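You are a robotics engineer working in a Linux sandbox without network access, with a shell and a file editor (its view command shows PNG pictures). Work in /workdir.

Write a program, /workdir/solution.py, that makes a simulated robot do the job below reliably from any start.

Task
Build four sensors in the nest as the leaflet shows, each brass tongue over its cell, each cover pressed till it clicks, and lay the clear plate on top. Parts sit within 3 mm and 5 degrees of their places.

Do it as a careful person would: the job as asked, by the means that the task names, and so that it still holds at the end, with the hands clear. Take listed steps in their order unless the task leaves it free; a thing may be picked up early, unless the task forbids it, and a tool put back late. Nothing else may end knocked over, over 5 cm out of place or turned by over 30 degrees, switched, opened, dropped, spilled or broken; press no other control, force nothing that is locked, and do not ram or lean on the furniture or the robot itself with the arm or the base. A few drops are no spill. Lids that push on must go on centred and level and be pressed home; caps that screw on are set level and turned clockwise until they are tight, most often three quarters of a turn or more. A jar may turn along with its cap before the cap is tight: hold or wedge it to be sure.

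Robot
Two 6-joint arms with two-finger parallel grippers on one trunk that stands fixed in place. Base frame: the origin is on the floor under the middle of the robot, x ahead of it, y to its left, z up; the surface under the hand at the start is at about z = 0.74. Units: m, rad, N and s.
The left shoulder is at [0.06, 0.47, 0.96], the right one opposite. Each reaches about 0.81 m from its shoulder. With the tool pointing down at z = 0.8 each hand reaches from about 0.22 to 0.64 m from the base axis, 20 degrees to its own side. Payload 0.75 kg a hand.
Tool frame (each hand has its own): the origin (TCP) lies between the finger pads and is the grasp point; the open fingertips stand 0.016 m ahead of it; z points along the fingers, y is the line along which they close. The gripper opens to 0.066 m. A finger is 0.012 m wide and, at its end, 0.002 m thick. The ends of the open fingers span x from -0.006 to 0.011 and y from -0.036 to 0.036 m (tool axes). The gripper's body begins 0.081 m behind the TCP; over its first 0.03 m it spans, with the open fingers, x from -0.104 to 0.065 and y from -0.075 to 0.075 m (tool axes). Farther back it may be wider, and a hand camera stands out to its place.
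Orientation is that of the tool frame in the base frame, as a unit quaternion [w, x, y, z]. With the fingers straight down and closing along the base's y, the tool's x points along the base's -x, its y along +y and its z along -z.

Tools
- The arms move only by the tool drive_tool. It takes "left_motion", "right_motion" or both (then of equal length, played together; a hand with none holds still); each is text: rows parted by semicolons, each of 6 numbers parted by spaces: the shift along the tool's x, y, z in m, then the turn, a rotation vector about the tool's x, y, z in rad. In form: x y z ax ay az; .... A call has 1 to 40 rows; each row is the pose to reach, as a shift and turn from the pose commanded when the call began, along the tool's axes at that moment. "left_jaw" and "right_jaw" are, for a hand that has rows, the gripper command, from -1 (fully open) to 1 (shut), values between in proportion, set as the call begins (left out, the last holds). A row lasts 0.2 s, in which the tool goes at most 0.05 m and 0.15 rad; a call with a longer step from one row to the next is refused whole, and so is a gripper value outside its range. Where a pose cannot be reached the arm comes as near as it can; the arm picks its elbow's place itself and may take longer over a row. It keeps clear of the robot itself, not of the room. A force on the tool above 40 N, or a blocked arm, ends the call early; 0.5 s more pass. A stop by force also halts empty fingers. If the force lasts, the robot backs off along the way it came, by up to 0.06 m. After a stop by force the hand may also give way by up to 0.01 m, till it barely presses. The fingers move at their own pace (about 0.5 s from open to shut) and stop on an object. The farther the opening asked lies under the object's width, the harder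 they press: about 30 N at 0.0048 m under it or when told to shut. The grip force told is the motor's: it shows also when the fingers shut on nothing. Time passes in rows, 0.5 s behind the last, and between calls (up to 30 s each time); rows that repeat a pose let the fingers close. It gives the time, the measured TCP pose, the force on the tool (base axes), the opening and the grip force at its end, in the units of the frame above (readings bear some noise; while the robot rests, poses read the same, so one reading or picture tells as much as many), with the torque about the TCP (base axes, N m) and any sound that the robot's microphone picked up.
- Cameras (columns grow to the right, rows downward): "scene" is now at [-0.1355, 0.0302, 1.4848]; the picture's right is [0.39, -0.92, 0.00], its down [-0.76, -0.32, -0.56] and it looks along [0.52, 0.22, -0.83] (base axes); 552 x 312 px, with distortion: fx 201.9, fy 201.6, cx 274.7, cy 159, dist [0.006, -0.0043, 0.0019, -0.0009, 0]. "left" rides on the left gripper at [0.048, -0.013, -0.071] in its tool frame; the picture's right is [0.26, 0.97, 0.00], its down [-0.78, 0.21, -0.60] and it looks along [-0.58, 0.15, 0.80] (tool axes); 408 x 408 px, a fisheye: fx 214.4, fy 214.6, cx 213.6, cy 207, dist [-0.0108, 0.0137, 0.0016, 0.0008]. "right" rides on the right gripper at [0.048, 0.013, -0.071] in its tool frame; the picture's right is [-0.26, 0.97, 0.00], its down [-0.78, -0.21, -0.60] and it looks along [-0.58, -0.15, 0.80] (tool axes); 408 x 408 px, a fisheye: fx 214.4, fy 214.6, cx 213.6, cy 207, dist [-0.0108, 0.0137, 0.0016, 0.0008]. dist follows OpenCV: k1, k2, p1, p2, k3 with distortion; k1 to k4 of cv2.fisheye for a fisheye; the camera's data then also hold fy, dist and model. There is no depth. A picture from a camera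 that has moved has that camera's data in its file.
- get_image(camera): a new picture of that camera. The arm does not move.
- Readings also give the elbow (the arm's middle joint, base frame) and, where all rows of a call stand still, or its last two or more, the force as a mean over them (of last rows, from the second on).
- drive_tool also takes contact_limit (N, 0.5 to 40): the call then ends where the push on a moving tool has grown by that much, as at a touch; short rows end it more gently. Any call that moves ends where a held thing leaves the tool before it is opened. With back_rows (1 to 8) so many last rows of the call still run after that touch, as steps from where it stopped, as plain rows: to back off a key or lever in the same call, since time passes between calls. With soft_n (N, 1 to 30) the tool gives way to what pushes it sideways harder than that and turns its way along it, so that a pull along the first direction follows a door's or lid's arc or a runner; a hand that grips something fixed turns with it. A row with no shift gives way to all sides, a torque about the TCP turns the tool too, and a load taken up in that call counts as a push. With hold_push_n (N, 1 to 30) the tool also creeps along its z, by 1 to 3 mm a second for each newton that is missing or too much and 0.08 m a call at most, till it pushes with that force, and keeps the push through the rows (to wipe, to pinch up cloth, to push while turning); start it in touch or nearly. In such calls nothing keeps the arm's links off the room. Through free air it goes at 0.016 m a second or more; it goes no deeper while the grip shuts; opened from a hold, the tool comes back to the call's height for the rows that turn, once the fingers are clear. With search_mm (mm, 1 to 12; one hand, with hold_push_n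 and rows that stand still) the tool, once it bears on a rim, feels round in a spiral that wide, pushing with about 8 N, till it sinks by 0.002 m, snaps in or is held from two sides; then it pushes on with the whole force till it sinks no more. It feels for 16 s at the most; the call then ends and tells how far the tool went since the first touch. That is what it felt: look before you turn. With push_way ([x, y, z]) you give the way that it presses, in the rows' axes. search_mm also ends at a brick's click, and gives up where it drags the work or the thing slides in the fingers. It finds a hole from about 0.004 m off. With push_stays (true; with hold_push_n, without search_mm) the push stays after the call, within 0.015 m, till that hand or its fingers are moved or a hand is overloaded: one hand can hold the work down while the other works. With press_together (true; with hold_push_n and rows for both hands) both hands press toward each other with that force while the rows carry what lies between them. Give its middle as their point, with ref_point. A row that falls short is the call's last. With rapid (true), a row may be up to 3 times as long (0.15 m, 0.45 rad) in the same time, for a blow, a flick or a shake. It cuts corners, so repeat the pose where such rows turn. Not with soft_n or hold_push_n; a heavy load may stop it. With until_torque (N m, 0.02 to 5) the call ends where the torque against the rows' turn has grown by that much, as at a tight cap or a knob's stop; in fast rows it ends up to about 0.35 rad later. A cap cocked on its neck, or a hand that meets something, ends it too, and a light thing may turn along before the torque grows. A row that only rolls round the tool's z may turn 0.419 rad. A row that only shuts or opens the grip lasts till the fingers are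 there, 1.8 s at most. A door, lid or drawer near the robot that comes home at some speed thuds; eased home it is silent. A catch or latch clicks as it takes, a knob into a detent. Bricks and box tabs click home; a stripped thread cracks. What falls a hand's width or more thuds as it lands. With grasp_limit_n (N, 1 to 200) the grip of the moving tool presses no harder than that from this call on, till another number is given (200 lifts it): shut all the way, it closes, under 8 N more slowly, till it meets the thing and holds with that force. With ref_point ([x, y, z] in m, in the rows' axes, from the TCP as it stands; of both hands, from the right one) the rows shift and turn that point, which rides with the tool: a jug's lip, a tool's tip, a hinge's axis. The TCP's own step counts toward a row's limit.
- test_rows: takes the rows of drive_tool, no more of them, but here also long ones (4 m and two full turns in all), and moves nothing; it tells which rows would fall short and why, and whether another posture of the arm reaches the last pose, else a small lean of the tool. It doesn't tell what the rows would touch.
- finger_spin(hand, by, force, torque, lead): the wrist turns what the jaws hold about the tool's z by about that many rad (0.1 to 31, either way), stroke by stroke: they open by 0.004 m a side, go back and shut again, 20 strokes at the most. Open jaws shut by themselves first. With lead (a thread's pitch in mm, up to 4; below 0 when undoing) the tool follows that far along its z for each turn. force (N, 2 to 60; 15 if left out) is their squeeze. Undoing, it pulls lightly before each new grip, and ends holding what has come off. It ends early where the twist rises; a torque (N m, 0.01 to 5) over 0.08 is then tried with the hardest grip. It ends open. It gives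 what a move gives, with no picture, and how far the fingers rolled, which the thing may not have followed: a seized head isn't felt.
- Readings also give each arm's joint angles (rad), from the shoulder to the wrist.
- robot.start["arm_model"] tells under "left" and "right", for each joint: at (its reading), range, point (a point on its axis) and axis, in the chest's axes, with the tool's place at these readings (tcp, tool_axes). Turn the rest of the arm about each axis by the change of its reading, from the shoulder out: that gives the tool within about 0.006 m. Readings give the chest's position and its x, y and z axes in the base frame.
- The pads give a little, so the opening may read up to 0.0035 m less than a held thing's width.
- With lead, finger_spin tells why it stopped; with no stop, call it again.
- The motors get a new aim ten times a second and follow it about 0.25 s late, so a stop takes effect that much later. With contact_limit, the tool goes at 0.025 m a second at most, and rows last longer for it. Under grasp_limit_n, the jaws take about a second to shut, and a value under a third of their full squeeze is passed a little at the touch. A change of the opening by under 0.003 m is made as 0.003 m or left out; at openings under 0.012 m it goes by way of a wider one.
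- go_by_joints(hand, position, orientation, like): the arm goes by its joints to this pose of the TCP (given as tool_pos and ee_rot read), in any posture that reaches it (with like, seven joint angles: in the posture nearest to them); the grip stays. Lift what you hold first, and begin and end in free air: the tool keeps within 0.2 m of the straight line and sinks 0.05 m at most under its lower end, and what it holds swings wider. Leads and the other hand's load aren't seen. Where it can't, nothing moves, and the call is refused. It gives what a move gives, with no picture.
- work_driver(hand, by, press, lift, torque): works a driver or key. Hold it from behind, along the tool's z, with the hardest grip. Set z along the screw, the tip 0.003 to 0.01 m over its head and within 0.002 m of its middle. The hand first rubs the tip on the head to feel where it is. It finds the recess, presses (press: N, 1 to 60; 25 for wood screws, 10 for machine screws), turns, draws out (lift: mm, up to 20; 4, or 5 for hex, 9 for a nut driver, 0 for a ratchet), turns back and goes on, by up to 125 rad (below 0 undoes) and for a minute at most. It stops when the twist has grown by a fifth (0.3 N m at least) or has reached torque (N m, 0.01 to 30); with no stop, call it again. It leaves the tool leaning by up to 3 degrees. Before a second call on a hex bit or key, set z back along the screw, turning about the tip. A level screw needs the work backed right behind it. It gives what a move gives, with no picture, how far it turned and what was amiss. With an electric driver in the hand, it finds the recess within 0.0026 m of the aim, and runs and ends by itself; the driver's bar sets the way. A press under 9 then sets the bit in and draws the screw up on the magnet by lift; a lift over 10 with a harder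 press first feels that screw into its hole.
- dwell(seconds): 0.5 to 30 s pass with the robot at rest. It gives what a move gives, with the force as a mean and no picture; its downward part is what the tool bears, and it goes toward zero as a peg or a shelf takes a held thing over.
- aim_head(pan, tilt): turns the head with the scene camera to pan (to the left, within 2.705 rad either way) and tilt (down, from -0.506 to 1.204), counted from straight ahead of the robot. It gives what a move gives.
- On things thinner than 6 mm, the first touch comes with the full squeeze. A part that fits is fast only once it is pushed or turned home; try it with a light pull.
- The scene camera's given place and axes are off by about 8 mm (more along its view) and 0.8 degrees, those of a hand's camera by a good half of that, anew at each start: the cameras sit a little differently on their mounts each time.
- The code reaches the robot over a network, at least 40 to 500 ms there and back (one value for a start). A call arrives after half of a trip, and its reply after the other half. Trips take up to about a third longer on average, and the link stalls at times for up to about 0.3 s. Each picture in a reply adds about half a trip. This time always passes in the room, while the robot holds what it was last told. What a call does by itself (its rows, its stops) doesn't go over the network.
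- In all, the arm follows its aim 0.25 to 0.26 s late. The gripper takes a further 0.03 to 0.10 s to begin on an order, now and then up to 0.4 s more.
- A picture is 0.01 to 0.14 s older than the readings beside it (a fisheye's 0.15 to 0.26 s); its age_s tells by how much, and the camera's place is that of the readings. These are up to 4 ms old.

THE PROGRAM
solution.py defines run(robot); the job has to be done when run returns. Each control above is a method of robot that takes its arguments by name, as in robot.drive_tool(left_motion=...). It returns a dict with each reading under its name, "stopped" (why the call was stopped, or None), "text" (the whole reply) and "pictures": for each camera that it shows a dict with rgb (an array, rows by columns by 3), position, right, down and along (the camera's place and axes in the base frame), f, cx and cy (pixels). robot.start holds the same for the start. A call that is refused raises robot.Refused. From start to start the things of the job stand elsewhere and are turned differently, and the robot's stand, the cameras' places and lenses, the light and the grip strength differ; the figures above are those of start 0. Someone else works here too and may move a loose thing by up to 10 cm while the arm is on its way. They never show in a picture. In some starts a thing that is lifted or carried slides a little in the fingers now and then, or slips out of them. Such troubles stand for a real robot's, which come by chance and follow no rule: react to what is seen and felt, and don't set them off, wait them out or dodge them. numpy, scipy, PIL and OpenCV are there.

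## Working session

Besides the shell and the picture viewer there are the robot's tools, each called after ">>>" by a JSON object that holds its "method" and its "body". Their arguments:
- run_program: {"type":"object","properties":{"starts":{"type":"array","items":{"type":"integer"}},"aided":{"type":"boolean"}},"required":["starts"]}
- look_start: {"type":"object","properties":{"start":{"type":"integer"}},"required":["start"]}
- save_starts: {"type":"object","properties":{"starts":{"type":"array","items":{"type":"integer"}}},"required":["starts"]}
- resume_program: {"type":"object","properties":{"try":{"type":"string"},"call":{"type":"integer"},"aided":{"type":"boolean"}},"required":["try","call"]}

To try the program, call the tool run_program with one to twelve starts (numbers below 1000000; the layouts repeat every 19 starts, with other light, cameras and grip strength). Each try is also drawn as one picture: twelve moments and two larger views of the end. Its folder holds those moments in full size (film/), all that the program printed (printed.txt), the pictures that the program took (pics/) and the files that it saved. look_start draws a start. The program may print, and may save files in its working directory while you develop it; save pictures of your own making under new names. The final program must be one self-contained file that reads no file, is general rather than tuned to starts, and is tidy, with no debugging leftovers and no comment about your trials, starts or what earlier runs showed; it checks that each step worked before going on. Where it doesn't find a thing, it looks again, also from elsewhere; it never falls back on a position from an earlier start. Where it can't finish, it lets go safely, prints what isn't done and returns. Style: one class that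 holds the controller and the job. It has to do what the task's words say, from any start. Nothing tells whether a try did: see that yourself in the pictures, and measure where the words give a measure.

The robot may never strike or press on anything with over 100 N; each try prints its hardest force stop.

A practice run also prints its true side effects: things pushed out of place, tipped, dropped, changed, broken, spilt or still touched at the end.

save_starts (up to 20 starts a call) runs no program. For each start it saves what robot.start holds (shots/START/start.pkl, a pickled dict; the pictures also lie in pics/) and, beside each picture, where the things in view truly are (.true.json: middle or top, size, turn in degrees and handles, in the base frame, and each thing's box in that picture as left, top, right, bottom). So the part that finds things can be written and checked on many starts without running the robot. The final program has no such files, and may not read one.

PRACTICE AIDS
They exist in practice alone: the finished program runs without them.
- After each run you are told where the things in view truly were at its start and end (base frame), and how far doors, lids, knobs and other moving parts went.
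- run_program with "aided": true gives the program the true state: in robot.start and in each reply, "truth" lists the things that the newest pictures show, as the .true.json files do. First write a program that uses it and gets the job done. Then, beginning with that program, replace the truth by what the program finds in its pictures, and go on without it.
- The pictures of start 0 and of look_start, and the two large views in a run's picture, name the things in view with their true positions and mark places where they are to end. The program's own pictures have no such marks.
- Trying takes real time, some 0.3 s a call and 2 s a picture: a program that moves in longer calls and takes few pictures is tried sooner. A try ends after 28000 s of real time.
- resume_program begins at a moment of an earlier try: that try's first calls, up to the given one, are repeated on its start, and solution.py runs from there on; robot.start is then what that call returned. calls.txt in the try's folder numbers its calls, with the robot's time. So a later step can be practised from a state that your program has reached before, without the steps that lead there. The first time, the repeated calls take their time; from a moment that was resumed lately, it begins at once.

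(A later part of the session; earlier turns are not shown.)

```bash
cd /workdir && sed -n 300,590p src/g_job.py
```

```text
        now = hardship(self.arms, [self.nest.T], 2 * MM)[0]
        if now < HANDY or self.pulls >= MOST_PULLS:
            return False
        if self.nest_home is None or norm(self.nest.T[:3, 3] - self.nest_home[:3, 3]) > 0.06:
            self.nest_home = self.nest.T
        shifts = grid((0.04, 4 * MM), (0.06, 6 * MM), (0, 1)) - (0.04, 0, 0)
        goals = [pose(shift) @ self.nest_home for shift in shifts]
        costs = hardship(self.arms, goals, 8 * MM) + 5 * norm(shifts) + 20 * (norm(shifts) > LEEWAY)
        goal = goals[costs.argmin()]
        if costs.min() > now:
            return False
        self.pulls += 1
        pins = np.array([[-PIN_X, 0, 0], [PIN_X, 0, 0]])
        ways = (apply(goal, pins) - apply(self.nest.T, pins)) * (1, 1, 0)
        pin, way = max(zip(pins, ways), key=lambda pair: norm(pair[1]))
        options = self.options("pin", self.nest.T @ pose(pin), False)
        options = [o for o in options if strain(o.arm, pose(way) @ o.T) < 2 and self.has_room(o.T, 0.03, self.obstacles())]
        if not options:
            return False
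        arm, grip = options[0].arm, options[0].grip
        self.travel(arm, self.aloft(arm, options[0].T), 0.03)
        self.track_nest(self.look(arm), 8 * MM)
        T, self.nest_lost = self.nest.T @ pose(pin) @ grip.T, True
        self.glide(arm, backed_off(T, 14 * MM))
        self.close_on(arm, T, grip.width)
        lead = np.zeros(3)
        for _ in range(6):
            self.glide(arm, drawn_in(arm, pose(way + lead) @ T), 3 * MM)
            short = (T[:3, 3] + way - self.tool(arm)[:3, 3]) * (1, 1, 0)
            if norm(short) < 4 * MM or norm(lead) > 0.04:
                break
            lead += 0.8 * short
        self.glide(arm, self.tool(arm))
        self.set_gap(arm, 0.03)
        self.lift(arm, 0.035, 8 * MM)
        self.seek_nest()
        return True

    def pick(self, plan):
        """Takes a loose part as planned."""
        arm, part, grip = plan.arm, plan.part, plan.grip
        part.T = plan.source
        self.attempts.append(Record(arm=arm, T=plan.T, place=part.T[:3, 3]))
        self.travel(arm, drawn_in(arm, backed_off(plan.T, 0.02) @ pose((0, 0, -0.035))), grip.width + plan.opening)
        views = [self.look(arm)]
        self.relocate(views, part, 16 * MM)
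        if strain(arm, part.T @ grip.T) == np.inf or norm(change(plan.source, part.T) * (1, 1, 1, 0.05, 0.05, 0.05)) > 8 * MM:
            raise Mishap(f"the {part.kind} needs another grip")
        self.glide(arm, backed_off(part.T @ grip.T, 14 * MM))
        views.append(self.look(arm))
        self.relocate(views, part, 4 * MM)
        self.close_on(arm, part.T @ grip.T, grip.width)
        slip = change(grip.T, inverse(part.T) @ self.tool(arm)) * (1, 0, 1, 0, 1, 0)
        part.grip, part.rough, part.width, arm.held = inverse(changed(grip.T, slip)), grip.rough, grip.width, part
        self.forget(part)
        if not self.holds(arm):
            self.release(arm)
            self.lose(part, part.T[:3, 3], f"the grip on a {part.kind} missed")
        if part.kind in ("shell", "module", "cover"):
            self.taken &= map_distance(map_outline(moved_solids(SHAPES[part.kind].solids, part.T))) > 12 * MM
        part.moves, part.misfit, self.snapped = part.moves + 1, False, False
        self.lift(arm, 0.02, 6 * MM)
        if not self.holds(arm):
            raise Mishap(f"the {part.kind} slipped")

    def release(self, arm):
        """Opens the fingers as far as there is room and draws them clear."""
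        part, arm.held = arm.held, None
        part.T = self.tool(arm) @ part.grip
        roomy = self.has_room(raised(self.tool(arm), 2.5 * MM), part.width + OPEN_WIDE + 3 * MM, self.obstacles())
        self.loose.append(part)
        self.set_gap(arm, part.width + (OPEN_WIDE if roomy else OPEN_NARROW))
        self.lift(arm, 16 * MM)
        self.glide(arm, drawn_in(arm, raised(self.tool(arm), 8 * MM) @ pose((0, 0, -0.015))), gap=WIDEST)

    def lay_down(self, arm, T):
        """Lays the held part on the mat."""
        part = arm.held
        self.travel(arm, drawn_in(arm, raised(T @ inverse(part.grip), 0.02)))
        with suppress(Mishap):
            self.track_held(self.look(arm))
        self.glide(arm, drawn_in(arm, raised(T @ inverse(part.grip), -2.5 * MM)), step=4 * MM)
        self.release(arm)
        part.T = flat(*part.T[:2, 3], self.mat_height, yaw_of(part.T))

    def put_aside(self, arm):
        """Lays the held part on the nearest free place on the mat, or else back where it was."""
        part = arm.held
        poses, margin = self.free_places(part.kind)
        tools, obstacles = poses @ inverse(part.grip), self.obstacles()
        cost = strain(arm, tools) + 0.02 / margin + 5 * norm(tools[:, :3, 3] - self.nest.T[:3, 3])
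        self.lay_down(arm, next((poses[k] for k in np.argsort(cost)[:100] if cost[k] < np.inf
                                 and self.has_room(raised(tools[k], 3 * MM), part.width + 2 * OPEN_WIDE, obstacles)), part.T))

    def sight_seat(self, arm, pocket, radius):
        """Measures the held part and its seat in one picture; gives the seat's pose."""
        view, part = self.look(arm), arm.held
        self.track_held(view)
        self.track_nest(view, radius)
        if part.kind not in ("shell", "plate"):
            self.track_shell(view, pocket, 0.3 * MM)
        seat = self.seat(part.kind, pocket)
        if not reachable(arm, raised(seat @ inverse(part.grip), SEATS[part.kind].entry)):
            raise Mishap(f"the {part.kind}'s seat is out of this grip's reach")
        return seat

    def insert(self, arm, pocket):
        """Lowers the held part into its seat; when it lands on a guide, it is lifted and tried again."""
        part, fits = arm.held, SEATS[arm.held.kind]
        self.travel(arm, self.aloft(arm, self.seat(part.kind, pocket) @ inverse(part.grip)))
        seat = self.sight_seat(arm, pocket, 8 * MM)
        self.glide(arm, drawn_in(arm, raised(seat @ inverse(part.grip), fits.entry + 10 * MM)))
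        seat = self.sight_seat(arm, pocket, 3 * MM)
        for attempt in range(MOST_LANDINGS):
            goal, ends = seat @ inverse(part.grip), apply(part.grip, ENDS[part.kind])
            if attempt or norm(change(tool_pose(arm, arm.goal), goal)[3:5]) > 0.025:
                self.glide(arm, drawn_in(arm, raised(goal, fits.entry + 9 * MM)))
            perch = self.perch(arm, goal)
            if self.home_in(arm, raised(goal, max(fits.entry + 2.5 * MM, perch + 1.5 * MM)), ends):
                self.land(arm, raised(goal, max(perch - 2 * MM, 0)), ends)
                seat = self.sight_seat(arm, pocket, 2 * MM)
                miss = misplacement(part.kind, seat, self.tool(arm) @ part.grip)
                if self.may_let_go(part.kind, miss, perch, attempt):
                    if part.kind == "plate":
                        self.lift(arm, -miss[:, 2].min() - 0.5 * MM, 2 * MM)
                    return
            elif attempt >= 2:
                break
            self.lift(arm, 11 * MM)
        self.missing += [(kind, seat[:3, 3]) for kind in KINDS if self.count(kind) > (kind == part.kind)]
        raise Mishap(f"the {part.kind} does not go in")

    def perch(self, arm, T):
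        """How far above a tool pose the fingers may come to rest on the nest or on what sits in it."""
        fingers, around = finger_shape(round(arm.held.width, 3)), moved(self.assembly(), self.nest.T)
        heights = np.arange(0, 6 * MM, 0.5 * MM)
        return next((h for h in heights if distance_between(fingers, raised(T, h), around) > 0.6 * MM), heights[-1])

    def may_let_go(self, kind, miss, perch, attempt):
        """Whether a part that misses its seat by so much is between its guides or will drop between them."""
        fits, high = SEATS[kind], miss[:, 2].mean()
        if kind == "plate":
            return miss[:, 2].max() < fits.entry - 4 * MM
        allowed = 0.7 + 0.03 * attempt + 0.6 * max(1 - high / (0.55 * fits.entry), 0)
        return high < max(1.3 * fits.entry, perch + 1.5 * MM) + 0.15 * MM * attempt and np.abs(miss[:, :2]).max() < allowed * fits.play

    def measure_laid(self, views, part, pocket):
        """Fits a part that lies in or near its seat; gives how high and how far aside it lies, against the limits."""
        kind, fits, before = part.kind, SEATS[part.kind], self.nest.T
        self.track_nest(views[-1], 4 * MM)
        for view in views[:-1]:
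            view.T = self.nest.T @ inverse(before) @ view.T
        seat, shape, others = self.seat(kind, pocket), SHAPES[kind], self.obstacles(but=part).solids
        cov, starts = spread(3 * MM, 3 * MM, 0.1, 0.1), [seat @ tilt for tilt in SLIGHT_TILTS]
        found = fit(views, shape, seat, cov, (4, 3, 2, 2), others=others, slack=0.2 * MM)
        other = best_of(fit(views, shape, T, cov, (4, 3, 2, 2), others=others, slack=0.2 * MM)
                        for T in search(views[-1], shape, starts, grid(*[(9 * MM, 1.5 * MM)] * 2, (3 * MM, 3 * MM)), 1.0, others=others))
        found = other if other.score > found.score + 0.03 else found
        part.T, miss = found.T, misplacement(kind, seat, found.T)
        found.excess = max(miss[:, 2].max() / min(0.6 * fits.entry, 3.5 * MM), np.abs(miss[:, :2]).max() / (fits.play + 1.1 * MM))
        found.seen = found.score > KINDS[kind].sure * 0.55
        return found

    def confirm(self, arm, part, pocket, views):
        """Checks that a part sits in its seat, from more sides if one picture leaves doubt."""
        more = self.look_at(arm, self.seat(part.kind, pocket)[:3, 3], CLOSE_VIEWS)
        while True:
            found = self.measure_laid(views, part, pocket) if views else Record(seen=False)
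            beyond_doubt = found.seen and found.excess < 0.85 and len(views) > (part.kind in ("cell", "module"))
            if beyond_doubt or (view := next(more, None)) is None:
                break
            views.append(view)
        if not found.seen:
            self.lose(part, self.seat(part.kind, pocket)[:3, 3], f"the {part.kind} is not in its seat")
        if found.excess > 1 or part.kind == "cover" and not self.press_cover(pocket, part):
            part.misfit = True
            raise Mishap(f"the {part.kind} does not sit right")
        self.forget(part)
        if part.kind == "shell":
            within = inverse(self.nest.T) @ part.T
            self.sensors[pocket]["shell"] = flat(*within[:2, 3], 0, yaw_of(within))
            self.track_shell(views[-1], pocket, 1 * MM)
        else:
            self.sensors[pocket][part.kind] = COVER_HOME if part.kind == "cover" else SEATS[part.kind].T

    def press_cover(self, pocket, part):
        """Presses the middle of a cover with the shut fingers, ever harder, until it clicks."""
        for _ in range(2):
            if self.snapped:
                break
            top, obstacles = apply(self.seat("cover", pocket), UP * 12 * MM), self.obstacles(but=part)
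            ways = sorted(((strain(arm, T) + cost + 0.5 * arm.parked, arm, T) for arm in self.arms
                           for T, cost in pressing_poses(arm, top)), key=lambda way: way[0])
            _, arm, T = next((way for way in ways if way[0] < np.inf and self.has_room(way[2], 0.0, obstacles)), ways[0])
            self.travel(arm, drawn_in(arm, raised(T, 0.025)), 0.0)
            before = self.nest.T
            self.track_nest(self.look(arm), 4 * MM)
            T = self.nest.T @ inverse(before) @ T
            self.glide(arm, raised(T, 10 * MM))
            self.home_in(arm, raised(T, 4 * MM), PADS, (1.0, 0.6))
            self.lift(arm, -5 * MM)
            rest, give = joints_for(arm, arm.command), -jacobian(arm, self.joints(arm), TIP)[2] / STIFFNESS
            for force in PRESSES:
                if not self.snapped:
                    self.send(arm, [within_reach(rest + give * force)] * 3)
            self.send(arm, [rest] * 2)
            self.lift(arm, 0.03, 8 * MM)
        return self.snapped

    # ------------------------------------------------------------ the job

    def steps_left(self):
        """The leaflet's steps that are still to do, each as a kind of part and the pockets that lack it."""
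        steps = [(kind, [pocket for pocket in pockets if kind not in self.sensors[pocket]]) for kind, pockets in STEPS]
        return [(kind, lacking) for kind, lacking in steps if lacking]

    def install(self, kind, pockets):
        """Brings one part of this kind home in one of these pockets, or a stage nearer."""
        for part in self.loose:
            for pocket in pockets:
                seat = self.seat(kind, pocket)
                if part.kind == kind and not part.misfit and norm(part.T[:3, 3] - seat[:3, 3]) < 6 * MM:
                    return self.confirm(self.nearest_arm(seat[:3, 3]), part, pocket, [])
        if kind != "plate" and self.pull_nest():
            return None
        plan = self.plan(kind, pockets)
        if plan is None:
            return self.seek_everywhere()
        self.pick(plan)
        if plan.relay is not None:
            if plan.part.moves > MOST_MOVES:
                raise CannotFinish(f"no grip brings the {kind} to its place")
            return self.lay_down(plan.arm, plan.relay)
        self.insert(plan.arm, plan.pocket)
        self.release(plan.arm)
        return self.confirm(plan.arm, plan.part, plan.pocket, [self.look(plan.arm)])

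    def free_hands(self):
        """Brings both arms under control again and empties them."""
        for arm in self.arms:
            if arm.adrift:
                self.regain(arm)
            if arm.held is not None and self.gap(arm) < 0.5 * arm.held.width:
                self.missing.append((arm.held.kind, self.tool(arm)[:3, 3]))
                arm.held = None
        if self.nest_lost:
            self.seek_nest()
        for arm in self.arms:
            if arm.held is not None:
                self.put_aside(arm)

    def work(self):
        for _ in range(MOST_SETBACKS):
            try:
                self.free_hands()
                while self.missing:
                    self.seek(*self.missing.pop())
                while steps := self.steps_left():
                    self.install(*steps[0])
                return
            except Mishap as mishap:
                print(f"Setback: {mishap}.")
        raise CannotFinish("too much went wrong")

    def withdraw(self):
        """Lays down what is held and takes both hands clear of the work."""
        self.nest_lost = False
        for _ in range(3):
            with suppress(Mishap, self.robot.Refused):
                self.free_hands()
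                for arm in self.arms:
                    if not arm.parked:
                        self.park(arm)
                return

    def run(self):
        try:
            self.take_stock(self.get_bearings())
            self.work()
        except (CannotFinish, Mishap, self.robot.Refused) as reason:
            print(f"Stopping: {reason}.")
        self.withdraw()
        left = [f"{kind} in pocket {pocket + 1}" if kind != "plate" else kind for kind, pockets in self.steps_left() for pocket in pockets]
        print("Not done: " + ", ".join(left) + "." if left else "Four sensors are built and the plate lies on top.")


def run(robot):
    SensorBuilder(robot).run()
```

```bash
cd /workdir && cat src/a_geom.py src/b_shape.py
```

```text
"""Builds four sensors in the nest as the leaflet shows and lays the clear plate on top.

The arms' readings are several degrees off, so all fine work is done by sight: outline models of
the parts are fitted to the hand cameras' pictures, and a held part is steered relative to the seat
that shows in the same picture. Poses are 4 x 4 matrices; units are m, rad, N and s.
"""
from contextlib import suppress
from functools import lru_cache
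from itertools import islice
from types import SimpleNamespace as Record

import cv2
import numpy as np
from scipy.optimize import least_squares
from scipy.spatial.transform import Rotation

MM = 0.001
DEG = np.pi / 180
UP = np.array([0.0, 0.0, 1.0])


# ---------------------------------------------------------------- poses

def pose(place=(0, 0, 0), turn=(0, 0, 0)):
    """The pose with this place and this rotation vector or matrix."""
    T = np.eye(4)
    T[:3, :3] = turn if np.ndim(turn) == 2 else cv2.Rodrigues(np.array(turn, float))[0]
    T[:3, 3] = place
    return T


def about(axis, angle):
    """A turn about the x, y or z axis (0, 1, 2)."""
    T, a, b = np.eye(4), (axis + 1) % 3, (axis + 2) % 3
    T[a, a] = T[b, b] = np.cos(angle)
    T[b, a] = np.sin(angle)
    T[a, b] = -T[b, a]
    return T


def flat(x, y, z, yaw=0.0):
    return pose((x, y, z)) @ about(2, yaw)


def raised(T, height):
    return pose(UP * height) @ T


def inverse(T):
    return pose(-T[:3, 3] @ T[:3, :3], T[:3, :3].T)


def apply(T, points):
    return np.asarray(points) @ T[:3, :3].T + T[:3, 3]


def change(start, end):
    """The shift and rotation vector that lead from one pose to another, in the first one's axes."""
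    T = inverse(start) @ end
    return np.r_[T[:3, 3], Rotation.from_matrix(T[:3, :3]).as_rotvec()]


def changed(T, step):
    return T @ pose(step[:3], step[3:])


def yaw_of(T):
    return np.arctan2(T[1, 0] - T[0, 1], T[0, 0] + T[1, 1])


def slope_of(T):
    return np.arccos(np.clip(T[2, 2], -1, 1))


def levelled(T):
    return flat(*T[:3, 3], yaw_of(T))


def nearest_half_turn(T, like):
    """Of the two poses of a thing that looks the same turned by half, the one more like another."""
    return T if T[:3, 0] @ like[:3, 0] > 0 else T @ about(2, np.pi)


def norm(v):
    return np.linalg.norm(v, axis=-1)


def unit(v):
    return v / np.maximum(norm(v), 1e-12)[..., None]


# ---------------------------------------------------------------- the arms' kinematics

UPPER_ARM = np.array([0.05955, 0.0, 0.3])
FOREARM = 0.3
HAND = 0.1997
FLANGE = about(1, np.pi / 2)
DOWN = about(1, np.pi)
WRIST_REACH = 0.600
JOINT_LOW = np.array([-2.9, -1.7, 0.3, -2.0, 0.3, -2.97])
JOINT_HIGH = np.array([2.9, 1.15, 2.9, 2.0, 2.12, 2.97])


def tool_pose(arm, q):
    T = pose(arm.shoulder) @ about(2, arm.side * q[0]) @ about(1, q[1]) @ pose(UPPER_ARM)
    T = T @ about(1, q[2] - np.pi / 2) @ pose((FOREARM, 0, 0))
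    T = T @ about(0, arm.side * q[3]) @ about(1, q[4]) @ about(0, arm.side * q[5])
    return T @ pose((HAND, 0, 0)) @ FLANGE


def joints_for(arm, T):
    """Joint angles (elbow up) for one tool pose or a stack of them; beyond reach the elbow is straight."""
    wrist = T[..., :3, 3] - HAND * T[..., :3, 2] - arm.shoulder
    d, upper = norm(wrist), norm(UPPER_ARM)
    heading = np.arctan2(wrist[..., 1], wrist[..., 0])
    rise = np.arcsin(wrist[..., 2] / d)
    first = rise + np.arccos(np.clip((upper ** 2 + d ** 2 - FOREARM ** 2) / (2 * upper * d), -1, 1))
    second = rise - np.arccos(np.clip((FOREARM ** 2 + d ** 2 - upper ** 2) / (2 * FOREARM * d), -1, 1))
    lift = np.arctan2(UPPER_ARM[2], UPPER_ARM[0]) - first
    along = np.stack([np.cos(heading) * np.cos(second), np.sin(heading) * np.cos(second), np.sin(second)], -1)
    across = np.stack([-np.sin(heading), np.cos(heading), 0 * heading], -1)
    M = np.stack([along, across, np.cross(along, across)], -2) @ T[..., :3, :3] @ FLANGE[:3, :3].T
    return np.stack([arm.side * heading, lift, np.pi / 2 - second - lift,
                     arm.side * np.arctan2(M[..., 1, 0], -M[..., 2, 0]), np.arccos(np.clip(M[..., 0, 0], -1, 1)),
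                     arm.side * np.arctan2(M[..., 0, 1], M[..., 0, 2])], -1)


def stretch(arm, T):
    """The distance from the shoulder to the wrist."""
    return norm(T[..., :3, 3] - HAND * T[..., :3, 2] - arm.shoulder)


def reachable(arm, T, spare=0.0):
    q = joints_for(arm, T) - arm.offset
    bend = q[..., 2] - np.arctan2(UPPER_ARM[0], UPPER_ARM[2])
    span = (norm(UPPER_ARM) + FOREARM) * np.cos(bend / 2)
    within = ((q > JOINT_LOW + 10 * spare) & (q < JOINT_HIGH - 10 * spare)).all(-1)
    return within & (np.maximum(span, stretch(arm, T)) < WRIST_REACH - spare)


def jacobian(arm, q, point):
    """How each joint shifts a point of the tool (rows 0 to 2) and turns it (rows 3 to 5), in base axes."""
    T = tool_pose(arm, q) @ pose(point)
    J = np.array([change(T, tool_pose(arm, q + step) @ pose(point)) for step in np.eye(6) * 1e-5]).T * 1e5
    return np.vstack([T[:3, :3] @ J[:3], T[:3, :3] @ J[3:]])


# ---------------------------------------------------------------- shapes (given in mm)
# A shape is a set of convex solids and of points along their edges. Each point knows the way its
# edge runs, the two faces that meet there, how well it shows as an outline (rim) and as an inner
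# edge (crease), and, if that is known, how the colour changes across it going outward (tint).

RED, GOLD, SHINY, DARK = (-0.7, 0.7, 0.3), (-0.7, -0.2, 0.9), (-0.8, -0.3, 0.4), (0.4, 0.4, 0.4)
FIELDS = ("at", "way", "face", "other", "out", "rim", "crease", "length", "tint")


def oblong(x0, x1, y0, y1, radius=0.0):
    corners = np.array([[x1, y1], [x0, y1], [x0, y0], [x1, y0]], float)
    if not radius:
        return corners
    centres = corners - radius * np.sign(corners - corners.mean(0))
    angles = (np.arange(4)[:, None] + np.linspace(0, 1, 5)) * np.pi / 2
    return (centres[:, None] + radius * np.stack([np.cos(angles), np.sin(angles)], -1)).reshape(-1, 2)


def circle(radius, x=0.0, sides=24):
    angles = np.arange(sides) * 2 * np.pi / sides
    return radius * (1 + 3.3 / sides ** 2) * np.c_[np.cos(angles), np.sin(angles)] + (x, 0)


def ring(outline, z):
    return np.c_[outline, np.full(len(outline), z)]


def edge_points(start, end, face, other, rim, crease, tint, spacing):
    length = norm(end - start)
    count = np.maximum(1, np.round(length / (spacing * MM))).astype(int)
    i = np.repeat(np.arange(len(start)), count)
    share = (np.arange(len(i)) - np.repeat(np.cumsum(count) - count, count) + 0.5) / count[i]
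    return Record(at=start[i] + (end - start)[i] * share[:, None], way=unit(end - start)[i], face=face[i],
                  other=other[i], out=unit(face + other)[i], rim=np.full(len(i), float(rim)),
                  crease=(crease * np.ones(len(start)))[i], length=(length / count)[i],
                  tint=np.tile(np.array(tint, float), (len(i), 1)), solids=[])


def loft(rings, T=np.eye(4), rim=1.0, crease=0.5, tint=(0, 0, 0), spacing=2.0):
    """The convex solid between two rings of corners."""
    V = np.array([apply(T, r * MM) for r in rings])
    W = np.roll(V, -1, 1)
    sides = unit(np.cross(W[1] - V[0], V[1] - W[0]))
    bottom, top = (np.tile(sign * unit(np.cross(V[k], W[k]).sum(0)), (len(sides), 1)) for k, sign in ((0, -1), (1, 1)))
    face, other = np.vstack([bottom, sides, sides]), np.vstack([sides, top, np.roll(sides, 1, 0)])
    shape = edge_points(np.vstack([V[0], V[1], V[0]]), np.vstack([W[0], W[1], V[1]]), face, other,
                        rim, ((face * other).sum(1) < 0.8) * crease * rim, tint, spacing)
    normals, corners = np.vstack([sides, bottom[:1], top[:1]]), V.reshape(-1, 3)
    shape.solids = [Record(planes=np.c_[normals, -(corners @ normals.T).max(0)], corners=corners)]
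    return shape


def prism(outline, z0, z1, T=np.eye(4), **look):
    return loft([ring(outline, z0), ring(outline, z1)], T, **look)


def mark(outline, z, T=np.eye(4), rim=2.0, tint=(0, 0, 0)):
    """A flat, coloured patch on a top face."""
    corners, up = apply(T, ring(outline, z + 0.1) * MM), np.tile(T[:3, 2], (len(outline), 1))
    shape = edge_points(corners, np.roll(corners, -1, 0), up, up, rim, rim, tint, 2.0)
    shape.out = np.cross(shape.way, T[:3, 2])
    return shape


def joined(shapes):
    return Record(solids=sum((s.solids for s in shapes), []),
                  **{name: np.concatenate([getattr(s, name) for s in shapes]) for name in FIELDS})


def moved_solids(solids, T):
    back = inverse(T)
    return [Record(planes=s.planes @ back, corners=apply(T, s.corners)) for s in solids]


def moved(shape, T):
    copy = Record(**vars(shape))
    copy.at, copy.solids = apply(T, shape.at), moved_solids(shape.solids, T)
    for name in ("way", "face", "other", "out"):
        setattr(copy, name, getattr(shape, name) @ T[:3, :3].T)
    return copy


def brackets(half_x, half_y, thick, leg, z0, z1, T, rim):
    """Four L-shaped walls round the corners of a pocket."""
    walls = []
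    for a, b in oblong(-1, 1, -1, 1):
        for along_x, along_y in ((leg, 0), (0, leg)):
            xs = sorted((a * (half_x - along_x), a * (half_x + thick)))
            ys = sorted((b * (half_y - along_y), b * (half_y + thick)))
            walls.append(prism(oblong(*xs, *ys), z0, z1, T, rim=rim))
    return walls


NEST_HEIGHT = 14 * MM
PIN_X, PIN_HEIGHT = 103 * MM, 42 * MM
POCKETS = [flat(x * 47.5 * MM, y * 33.4 * MM, 0, (1 - y) * np.pi / 2) for x, y in ((-1, 1), (1, 1), (-1, -1), (1, -1))]
ARROW = np.array([[3.9, 24.5], [3.9, 36.2], [9.3, 36.2], [0, 48.4], [-9.3, 36.2], [-3.9, 36.2], [-3.9, 24.5]])
ARROW_MIDDLE = np.array([0, 35.9 * MM, 0])
LEDGE, FLOOR, CELL_X, MODULE_X = 7.0, 9.7, -17.7, 15.15


def nest_shape():
    slab = prism(oblong(-119.7, 119.7, -84.3, 84.3), -14, 0, crease=1.0, spacing=3.0)
    slab.rim, slab.crease = (weight * (slab.at[:, 2] > -0.1 * MM) for weight in (slab.rim, slab.crease))
    pieces = [slab] + [prism(circle(3.9, side * PIN_X / MM, 12), 0, 40.5, rim=0.5) for side in (-1, 1)]
    for pocket in POCKETS:
        pieces += [mark(ARROW, 0, pocket, tint=RED)] + brackets(37.7, 18.55, 2.4, 14, 0, 5, pocket, 0.5)
    return joined(pieces)


def shell_shape():
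    pieces = [prism(oblong(-36.35, 36.35, -17.05, 17.05, 7.8), 0, LEDGE, crease=0.3),
              prism(oblong(-33.6, 33.6, -14.8, 14.8, 5.3), LEDGE, FLOOR, rim=0.3),
              mark(circle(7.15, CELL_X), FLOOR, tint=SHINY), prism(oblong(-8.9, 8.9, 17, 21.4), 1, 6.7, rim=0.3)]
    pieces += [prism(oblong(13.1, 15.1, -3.1, 3.1), FLOOR, FLOOR + 3, flat(CELL_X * MM, 0, 0, angle * DEG), rim=0.5)
               for angle in (45, 135, 225, 315)]
    pieces += brackets(12.15, 11.05, 1.7, 5.7, FLOOR, FLOOR + 3, pose((MODULE_X * MM, 0, 0)), 0.5)
    stem = pose((0, 18.6 * MM, 6 * MM)) @ about(0, 0.347 - np.pi / 2)
    pieces += [prism(circle(radius, sides=12), z0, z1, stem, rim=rim, crease=0)
               for radius, z0, z1, rim in ((6.75, 2, 22.7, 0.7), (6.35, 22.7, 30, 0.3), (3.5, 30, 40.7, 0.7))]
    return joined(pieces)


def cell_shape():
    disc = prism(circle(12.15), 0, 5, crease=1.0)
    disc.rim *= np.where(disc.at[:, 2] > 0.1 * MM, 1.0, 0.3)
    return joined([disc])


def module_shape():
    return joined([prism(oblong(-13.25, 13.25, -11.7, 11.7), 3.5, 5.1, crease=0), prism(oblong(-11, 11, -10, 10), 0, 3.5, rim=0.1),
                   prism(oblong(-0.8, 9.1, -7, 7), 5.1, 7.65), prism(oblong(-28.1, -8, -3.05, 3.05), 5.4, 6, crease=0, tint=GOLD)])


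def cover_shape():
    return joined([prism(oblong(-36.55, 36.55, -17.2, 17.2, 7.7), 0, 12, crease=0.7), mark(circle(1.9, sides=8), 12, tint=DARK)])


def plate_shape():
    sheet = prism(oblong(-114, 114, -39.9, 39.9), 0, 12, crease=1.0, spacing=4.0)
    holes = [mark(circle(5.1, side * PIN_X / MM, 12), 12, rim=1.0) for side in (-1, 1)]
    return joined([sheet, prism(circle(14.7), 12, 34.7, rim=2.0, crease=0.15)] + holes)


TIP = np.array([3.1 * MM, 0, 16 * MM])


@lru_cache(64)
def finger_shape(gap):
    """Both fingers, in tool axes."""
    pieces = []
    for side in (1, -1):
        half = gap / MM / 2
        rings = [np.array([[x1, side * (half + outer), z], [x0, side * (half + outer), z],
                           [x0, side * (half + inner), z], [x1, side * (half + inner), z]])[::side]
                 for x0, x1, inner, outer, z in ((-23.3, 19.8, 5.7, 28.1, -44), (-1.7, 7.9, 0.15, 1.9, 15.75))]
        finger = loft(rings, crease=0, tint=DARK, spacing=1.5)
        finger.rim *= finger.at[:, 2] > -40 * MM
        root = prism(oblong(-27, 27, *sorted((side * (half + 3.5), side * (half + 31.5)))), -81, -45, rim=0, spacing=5)
        pieces += [finger, root]
    return joined(pieces)


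SHAPES = dict(nest=nest_shape(), shell=shell_shape(), cell=cell_shape(), module=module_shape(),
              cover=cover_shape(), plate=plate_shape())
GRIPPER_BODY = joined([prism(oblong(*across), *along, spacing=5) for across, along in (
    ((-38, 42, -68, 68), (-115, -78)), ((38, 64, -26, 26), (-88, -63)), ((-106, -38, -44, 44), (-137, -96)))])
BODY_IN_VIEW = prism(oblong(-200, -60, -150, 150), -50, -42, spacing=100)
```

```bash
cd /workdir && cat dev/tplan.py dev/twhy.py dev/hooks.py dev/rp.py
```

```text
"""python3 dev/tplan.py RUN:CALL ... : replan from a saved state"""
import sys; sys.path.insert(0,'/workdir/dev')
from rp import *
def desc(b,p):
    if not p: return 'NONE'
    s='%s p%d %s %s%s%s turn %d lean %d cost %.1f at %s'%(p.part.kind,p.pocket,p.arm.name,'relay ' if p.relay is not None else '','rough '*p.grip.rough,'narrow '*(p.opening<.007),yaw_of(p.grip.T@inverse(DOWN))/DEG,np.arcsin(p.grip.T[2,0])/DEG,p.cost,np.round(p.part.T[:3,3]*1e3))
    return s+(' -> %s %d'%(np.round(p.relay[:2,3]*1e3),yaw_of(p.relay)/DEG) if p.relay is not None else '')+' minx %.3f'%apply(p.T,GRIPPER_BODY.at)[:,0].min()
if __name__=='__main__':
  for a in sys.argv[1:]:
    run,c=a.split(':'); b=state(run,int(c)); t0=time.time(); p=b.plan(*b.steps_left()[0]); print(a,desc(b,p),'%.1fs'%(time.time()-t0),'hard %.1f'%hardship(b.arms,[b.nest.T],.002)[0])
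"""python3 dev/twhy.py RUN:CALL : why grips are refused"""
import sys,collections; sys.path.insert(0,'/workdir/dev')
from rp import *
for a in sys.argv[1:]:
    run,c=a.split(':'); b=state(run,int(c)); kind=b.steps_left()[0][0]
    for part in b.loose:
        if part.kind!=kind: continue
        ob=b.obstacles(); C=collections.Counter(); over=[]
        for o in b.options(kind,part.T,True):
            gap=o.grip.width+OPEN_NARROW; T=o.T
            points, body = apply(T, finger_shape(round(gap, 3)).at), apply(T, GRIPPER_BODY.at)
            floor = [b.mat_height - MAT_THICKNESS * ~b.mat[map_cell(p)] for p in (points, body)]
            x=(body[:, 0] - 0.4 * (body[:, 2] - b.mat_height)).max()-b.far_edge; over.append(x)
            why=('ffloor',)*bool((points[:, 2] - floor[0]).min() < -3 * MM)+('bfloor',)*bool((body[:, 2] - floor[1]).min() < 10 * MM)+('leaflet',)*bool(x>0)+('obst',)*(not keeps_clear(T,gap,ob))
            C[why]+=1
        print(a,kind,part.T[:3,3],'yaw %d'%(yaw_of(part.T)/DEG),'far edge %.3f'%b.far_edge,dict(C),'min over %.3f'%min(over,default=9))
    def log(s, *a):
        line = '%4d ' % (len(s.robot.tape) - 1) + ' '.join(x if isinstance(x, str) else np.array2string(np.array(x), precision=1, floatmode='fixed') for x in a)
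        open('log.txt', 'a').write(line + '\n')
    def relocate(s, views, part, radius):
        T0 = part.T; _note(s, 'before', what=part.kind, view=views[-1].call, T=T0); r = super().relocate(views, part, radius)
        s.log('relocate', part.kind, '%.2f' % r.score, change(T0, part.T) * 1e3); _note(s, 'fit', what=part.kind, view=views[-1].call, T=part.T, how='relocate', score=r.score); return r
    def track_nest(s, view, radius):
        T0 = s.nest.T; r = super().track_nest(view, radius)
        s.log('nest %.2f %d' % (r.score, r.amount), change(T0, s.nest.T) * 1e3); _note(s, 'fit', what='nest', view=view.call, T=s.nest.T, how='nest', sensors=[dict(x) for x in s.sensors], score=r.score); return r
    def track_shell(s, view, pocket, doubt):
        r = super().track_shell(view, pocket, doubt)
        s.log('shell', str(pocket), '%.2f %d' % (r.score, r.amount), change(POCKETS[pocket], s.sensors[pocket]['shell'])[[0, 1, 5]] * 1e3); _note(s, 'fit', what='shell', view=view.call, T=r.T, how='shell', score=r.score); return r
    def track_held(s, view):
        p = view.arm.held; T0 = p.grip; r = super().track_held(view)
        s.log('held', p.kind, '%.2f %d' % (r.score, r.amount), change(T0, p.grip) * 1e3, 'gap %.1f' % (view.gap * 1e3), 'tip', apply(inverse(p.grip), TIP) * 1e3); _note(s, 'fit', what=p.kind, view=view.call, T=r.T, how='held', grip=p.grip, score=r.score); return r
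    def home_in(s, arm, T, points, *a, **kw):
        n = len(s.robot.tape); r = super().home_in(arm, T, points, *a, **kw)
        s.log('home' if r else 'HELDUP', 'n=%d' % (len(s.robot.tape) - n), ((apply(s.tool(arm), points) - apply(T, points)) * 1e3)[:2].ravel()); return r
    def install(s, kind, pockets):
        s.robot.states[len(s.robot.tape) - 1] = _pk.dumps({k: v for k, v in vars(s).items() if k not in ('robot', 'reading')})
        try: return super().install(kind, pockets)
        except Mishap as e: s.log('MISHAP', str(e), 'gaps', [s.gap(a) * 1e3 for a in s.arms]); raise
    def may_let_go(s, kind, miss, perch, attempt):
        r = super().may_let_go(kind, miss, perch, attempt); s.log('DOWN?', kind, str(r), 'xy', np.abs(miss[:, :2]).max(0) * 1e3, 'z', miss[:, 2] * 1e3, s.true(kind), 'perch %.1f' % (perch * 1e3)); return r
    def true(s, kind, T=None):
        arm = [a for a in s.arms if not a.parked][0]
        p = (s.tool(arm) @ arm.held.grip if T is None else T)[:3, 3]
        L = [r['truth'] for _, _, r in s.robot.tape[-6:] if r.get('truth')]
        L = [t for t in (L[-1] if L else []) if kind in t['name']]
        if not L: return ''
        t = min(L, key=lambda t: norm(np.array(t['centre'])[:2] - p[:2]))
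        if norm(np.array(t['centre'])[:2] - p[:2]) > .04: return ''
        return 'TRUE z %.1f..%.1f tilt %d' % (*(np.array(t['foot_top_z']) * 1e3 - 765 - SEATS[kind].T[2, 3] * 1e3), t['tilt'])
    def measure_laid(s, views, part, pocket):
        r = super().measure_laid(views, part, pocket)
        s.log('LAID', part.kind, str(pocket), 'views %d score %.2f excess %.2f' % (len(views), r.score, r.excess), change(s.seat(part.kind, pocket), r.T) * 1e3, s.true(part.kind, r.T)); _note(s, 'fit', what=part.kind, view=views[-1].call, T=r.T, how='laid', score=r.score); return r
    def press_cover(s, *a):
        r = super().press_cover(*a); s.log('PRESS', str(r)); return r
    def note_loose(s, kind, T):
        s.log('FOUND', kind, T[:3, 3] * 1e3, 'yaw %d slope %d' % (yaw_of(T) / DEG, slope_of(T) / DEG)); return super().note_loose(kind, T)
    def seek(s, kind, point):
        s.log('SEEK', kind, point * 1e3); return super().seek(kind, point)
    def seek_everywhere(s):
        s.log('RESURVEY'); return super().seek_everywhere()
    def plan(s, kind, pockets):
        p = super().plan(kind, pockets)
        if p: s.log('PLAN', kind, str(p.pocket), p.arm.name, 'relay' if p.relay is not None else '', 'rough' * p.grip.rough, 'narrow' * (p.opening < .007), 'lean %d' % (np.arctan2(-p.grip.T[2, 0], -p.grip.T[2, 2]) / DEG), 'cost %.1f' % p.cost, p.part.T[:3, 3] * 1e3, 'slope %d' % (slope_of(p.part.T) / DEG))
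        return p
    def seek_nest(s):
        T0 = s.nest.T; super().seek_nest(); s.log('NESTAT', s.nest.T[:3, 3] * 1e3, yaw_of(s.nest.T) / DEG, 'moved', (s.nest.T[:3, 3] - T0[:3, 3]) * 1e3)
    def anchor(s, arm, T):
        s.log('ANCHOR', arm.name); return super().anchor(arm, T)
"""offline helpers: load tapes, rebuild views, draw overlays"""
import sys,pickle,glob,time; sys.path.insert(0,'/workdir/dev')
from core import *
from PIL import Image
np.set_printoptions(precision=4,suppress=True,linewidth=190)
def load(run):
    d=pickle.load(open(glob.glob('/workdir/runs/%s/tape.pkl'%run)[0],'rb')); return d['tape'],d['notes']
def fat(r):
    if not r.get('pictures'): return r
    return {**r,'pictures':{c:{**p,'rgb':cv2.imdecode(p['png'],1)} for c,p in r['pictures'].items()}}
class Replay:
    Refused=type('Refused',(Exception,),{})
    def __init__(s,tape): s.tape=tape; s.k=0; s.start=fat(tape[0][2])
    def __getattr__(s,name):
        def call(**kw):
            s.k+=1; n,_,r=s.tape[s.k]; assert n==name,(s.k,n,name); return fat(r)
        return call
def builder(run):
    tape,notes=load(run); b=SensorBuilder(Replay(tape if (tape[0][2].get('pictures') or {}).get('left') else load('013_start5')[0])); b.notes=notes; b.tape=tape
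    c=[n for n in notes if n['kind']=='calib']
    if c:
        for a in b.arms: vars(a).update(c[-1]['arms'][a.name])
        b.nest=Record(kind='nest',T=c[-1]['nest']); b.mat_height=b.nest.T[2,3]-NEST_HEIGHT
    return b
def view_at(b,call):
    n=[n for n in b.notes if n['kind']=='look' and n['call']==call][0]
    v=make_view(fat(b.tape[call][2])['pictures'][n['arm']]); v.arm=[a for a in b.arms if a.name==n['arm']][0]; v.q=n['q']; v.gap=n['gap']; v.call=call
    return b.placed(v)
def all_views(b): return [view_at(b,n['call']) for n in b.notes if n['kind']=='look']
COL=[(255,0,255),(255,255,0),(0,255,0),(0,160,255)]
def overlay(v,items=(),s=1.0,crop=None,others=(),gain=1.0,text='',mask=False):
    im=np.clip(255*(v.rgb/255.)**(1/gain),0,255).astype(np.uint8)
    if mask: im[cv2.morphologyEx(v.free.astype(np.uint8),cv2.MORPH_GRADIENT,np.ones((2,2)))>0]=(255,0,0)
    im=cv2.resize(im,None,fx=s,fy=s,interpolation=cv2.INTER_CUBIC)
    for k,(m,T) in enumerate(items):
        i,w=edges_in_view(v,m,T,others)
        if len(i):
          for u in (project(v,apply(T,m.at[i]))+.5)*s-.5: cv2.circle(im,(int(u[0]*16),int(u[1]*16)),12,COL[k%4],-1,cv2.LINE_AA,4)
    if crop is not None:
        c,r=crop; c=project(v,np.array(c)[None])[0] if len(c)==3 else c; im=cv2.getRectSubPix(im,(int(round(2*r*s)),)*2,(float(int(c[0]*s)),float(int(c[1]*s))))
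    im=np.ascontiguousarray(im[::-1,::-1]); cv2.putText(im,text,(3,13),0,.45,(255,255,0),1,cv2.LINE_AA); return im
def show(ims,cols=4,name='m'):
    ims=list(ims); ims+=[np.zeros_like(ims[0])]*(-len(ims)%cols)
    Image.fromarray(np.vstack([np.hstack(ims[i:i+cols]) for i in range(0,len(ims),cols)])).save('/workdir/tmp/%s.png'%name)
NAMES={'sensor shell':'shell','button cell':'cell','radio module':'module','snap cover':'cover','weight plate':'plate','sensor nest':'nest'}
def truth_at(b,call):
    while not b.tape[call][2].get('truth'): call-=1
    T=b.tape[call][2]['truth']; T=T['things'] if isinstance(T,dict) else T; out=[]
    for t in T:
        k=NAMES[t['name']]; P=flat(*t['centre'],t['yaw']*DEG)@pose({'shell':(0,-.0205,-.012),'module':(.0075,0,-.004),'cell':(0,0,-.0025),'cover':(0,0,-.006),'plate':(0,0,-.017),'nest':(0,0,-.014)}[k])
        out.append(Record(kind=k,T=P,tilt=t['tilt']))
    return out
def calibrated(run):
    tape,notes=load(run); b=SensorBuilder(Replay(tape)); b.tape=tape; b.notes=notes; V=b.get_bearings(); return b,V
def state(run,call=None):
    st=pickle.load(open('/workdir/runs/%s/tape.pkl'%run,'rb'))['states']; b=builder(run)
    vars(b).update(pickle.loads(st[max(c for c in st if call is None or c<=call)])); return b
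```

```bash
cd /workdir && python3 dev/twhy.py 022_start12:9999 022_start3:9999; python3 dev/tplan.py 022_start12:9999 022_start3:9999; ls runs/022_start12 runs/022_start3 | head -30; ls runs | tail -30
```

```text
022_start12:9999 cover [0.6156 0.053  0.7469] yaw 90 far edge 0.647 {} min over 9.000
022_start3:9999 cover [ 0.6043 -0.1322  0.7459] yaw 107 far edge 0.637 {('leaflet', 'obst'): 1, ('bfloor', 'leaflet', 'obst'): 1, ('leaflet',): 2} min over 0.008
022_start12:9999 NONE 1.2s hard 0.6
022_start3:9999 NONE 0.9s hard 0.8
runs/022_start12:
calls.txt
film
film.png
log.txt
pics
printed.txt
solution.py
tape.pkl

runs/022_start3:
calls.txt
film
film.png
log.txt
pics
printed.txt
solution.py
tape.pkl
014_start5
015_start5
016_start5
017_start0
017_start1
017_start2
017_start3
017_start4
017_start6
018_start10
018_start11
018_start13
018_start3
018_start4
018_start5
018_start6
018_start7
018_start8
018_start9
019_start4
020_start4
022_start10
022_start12
022_start14
022_start15
022_start16
022_start17
022_start18
022_start3
022_start8
```

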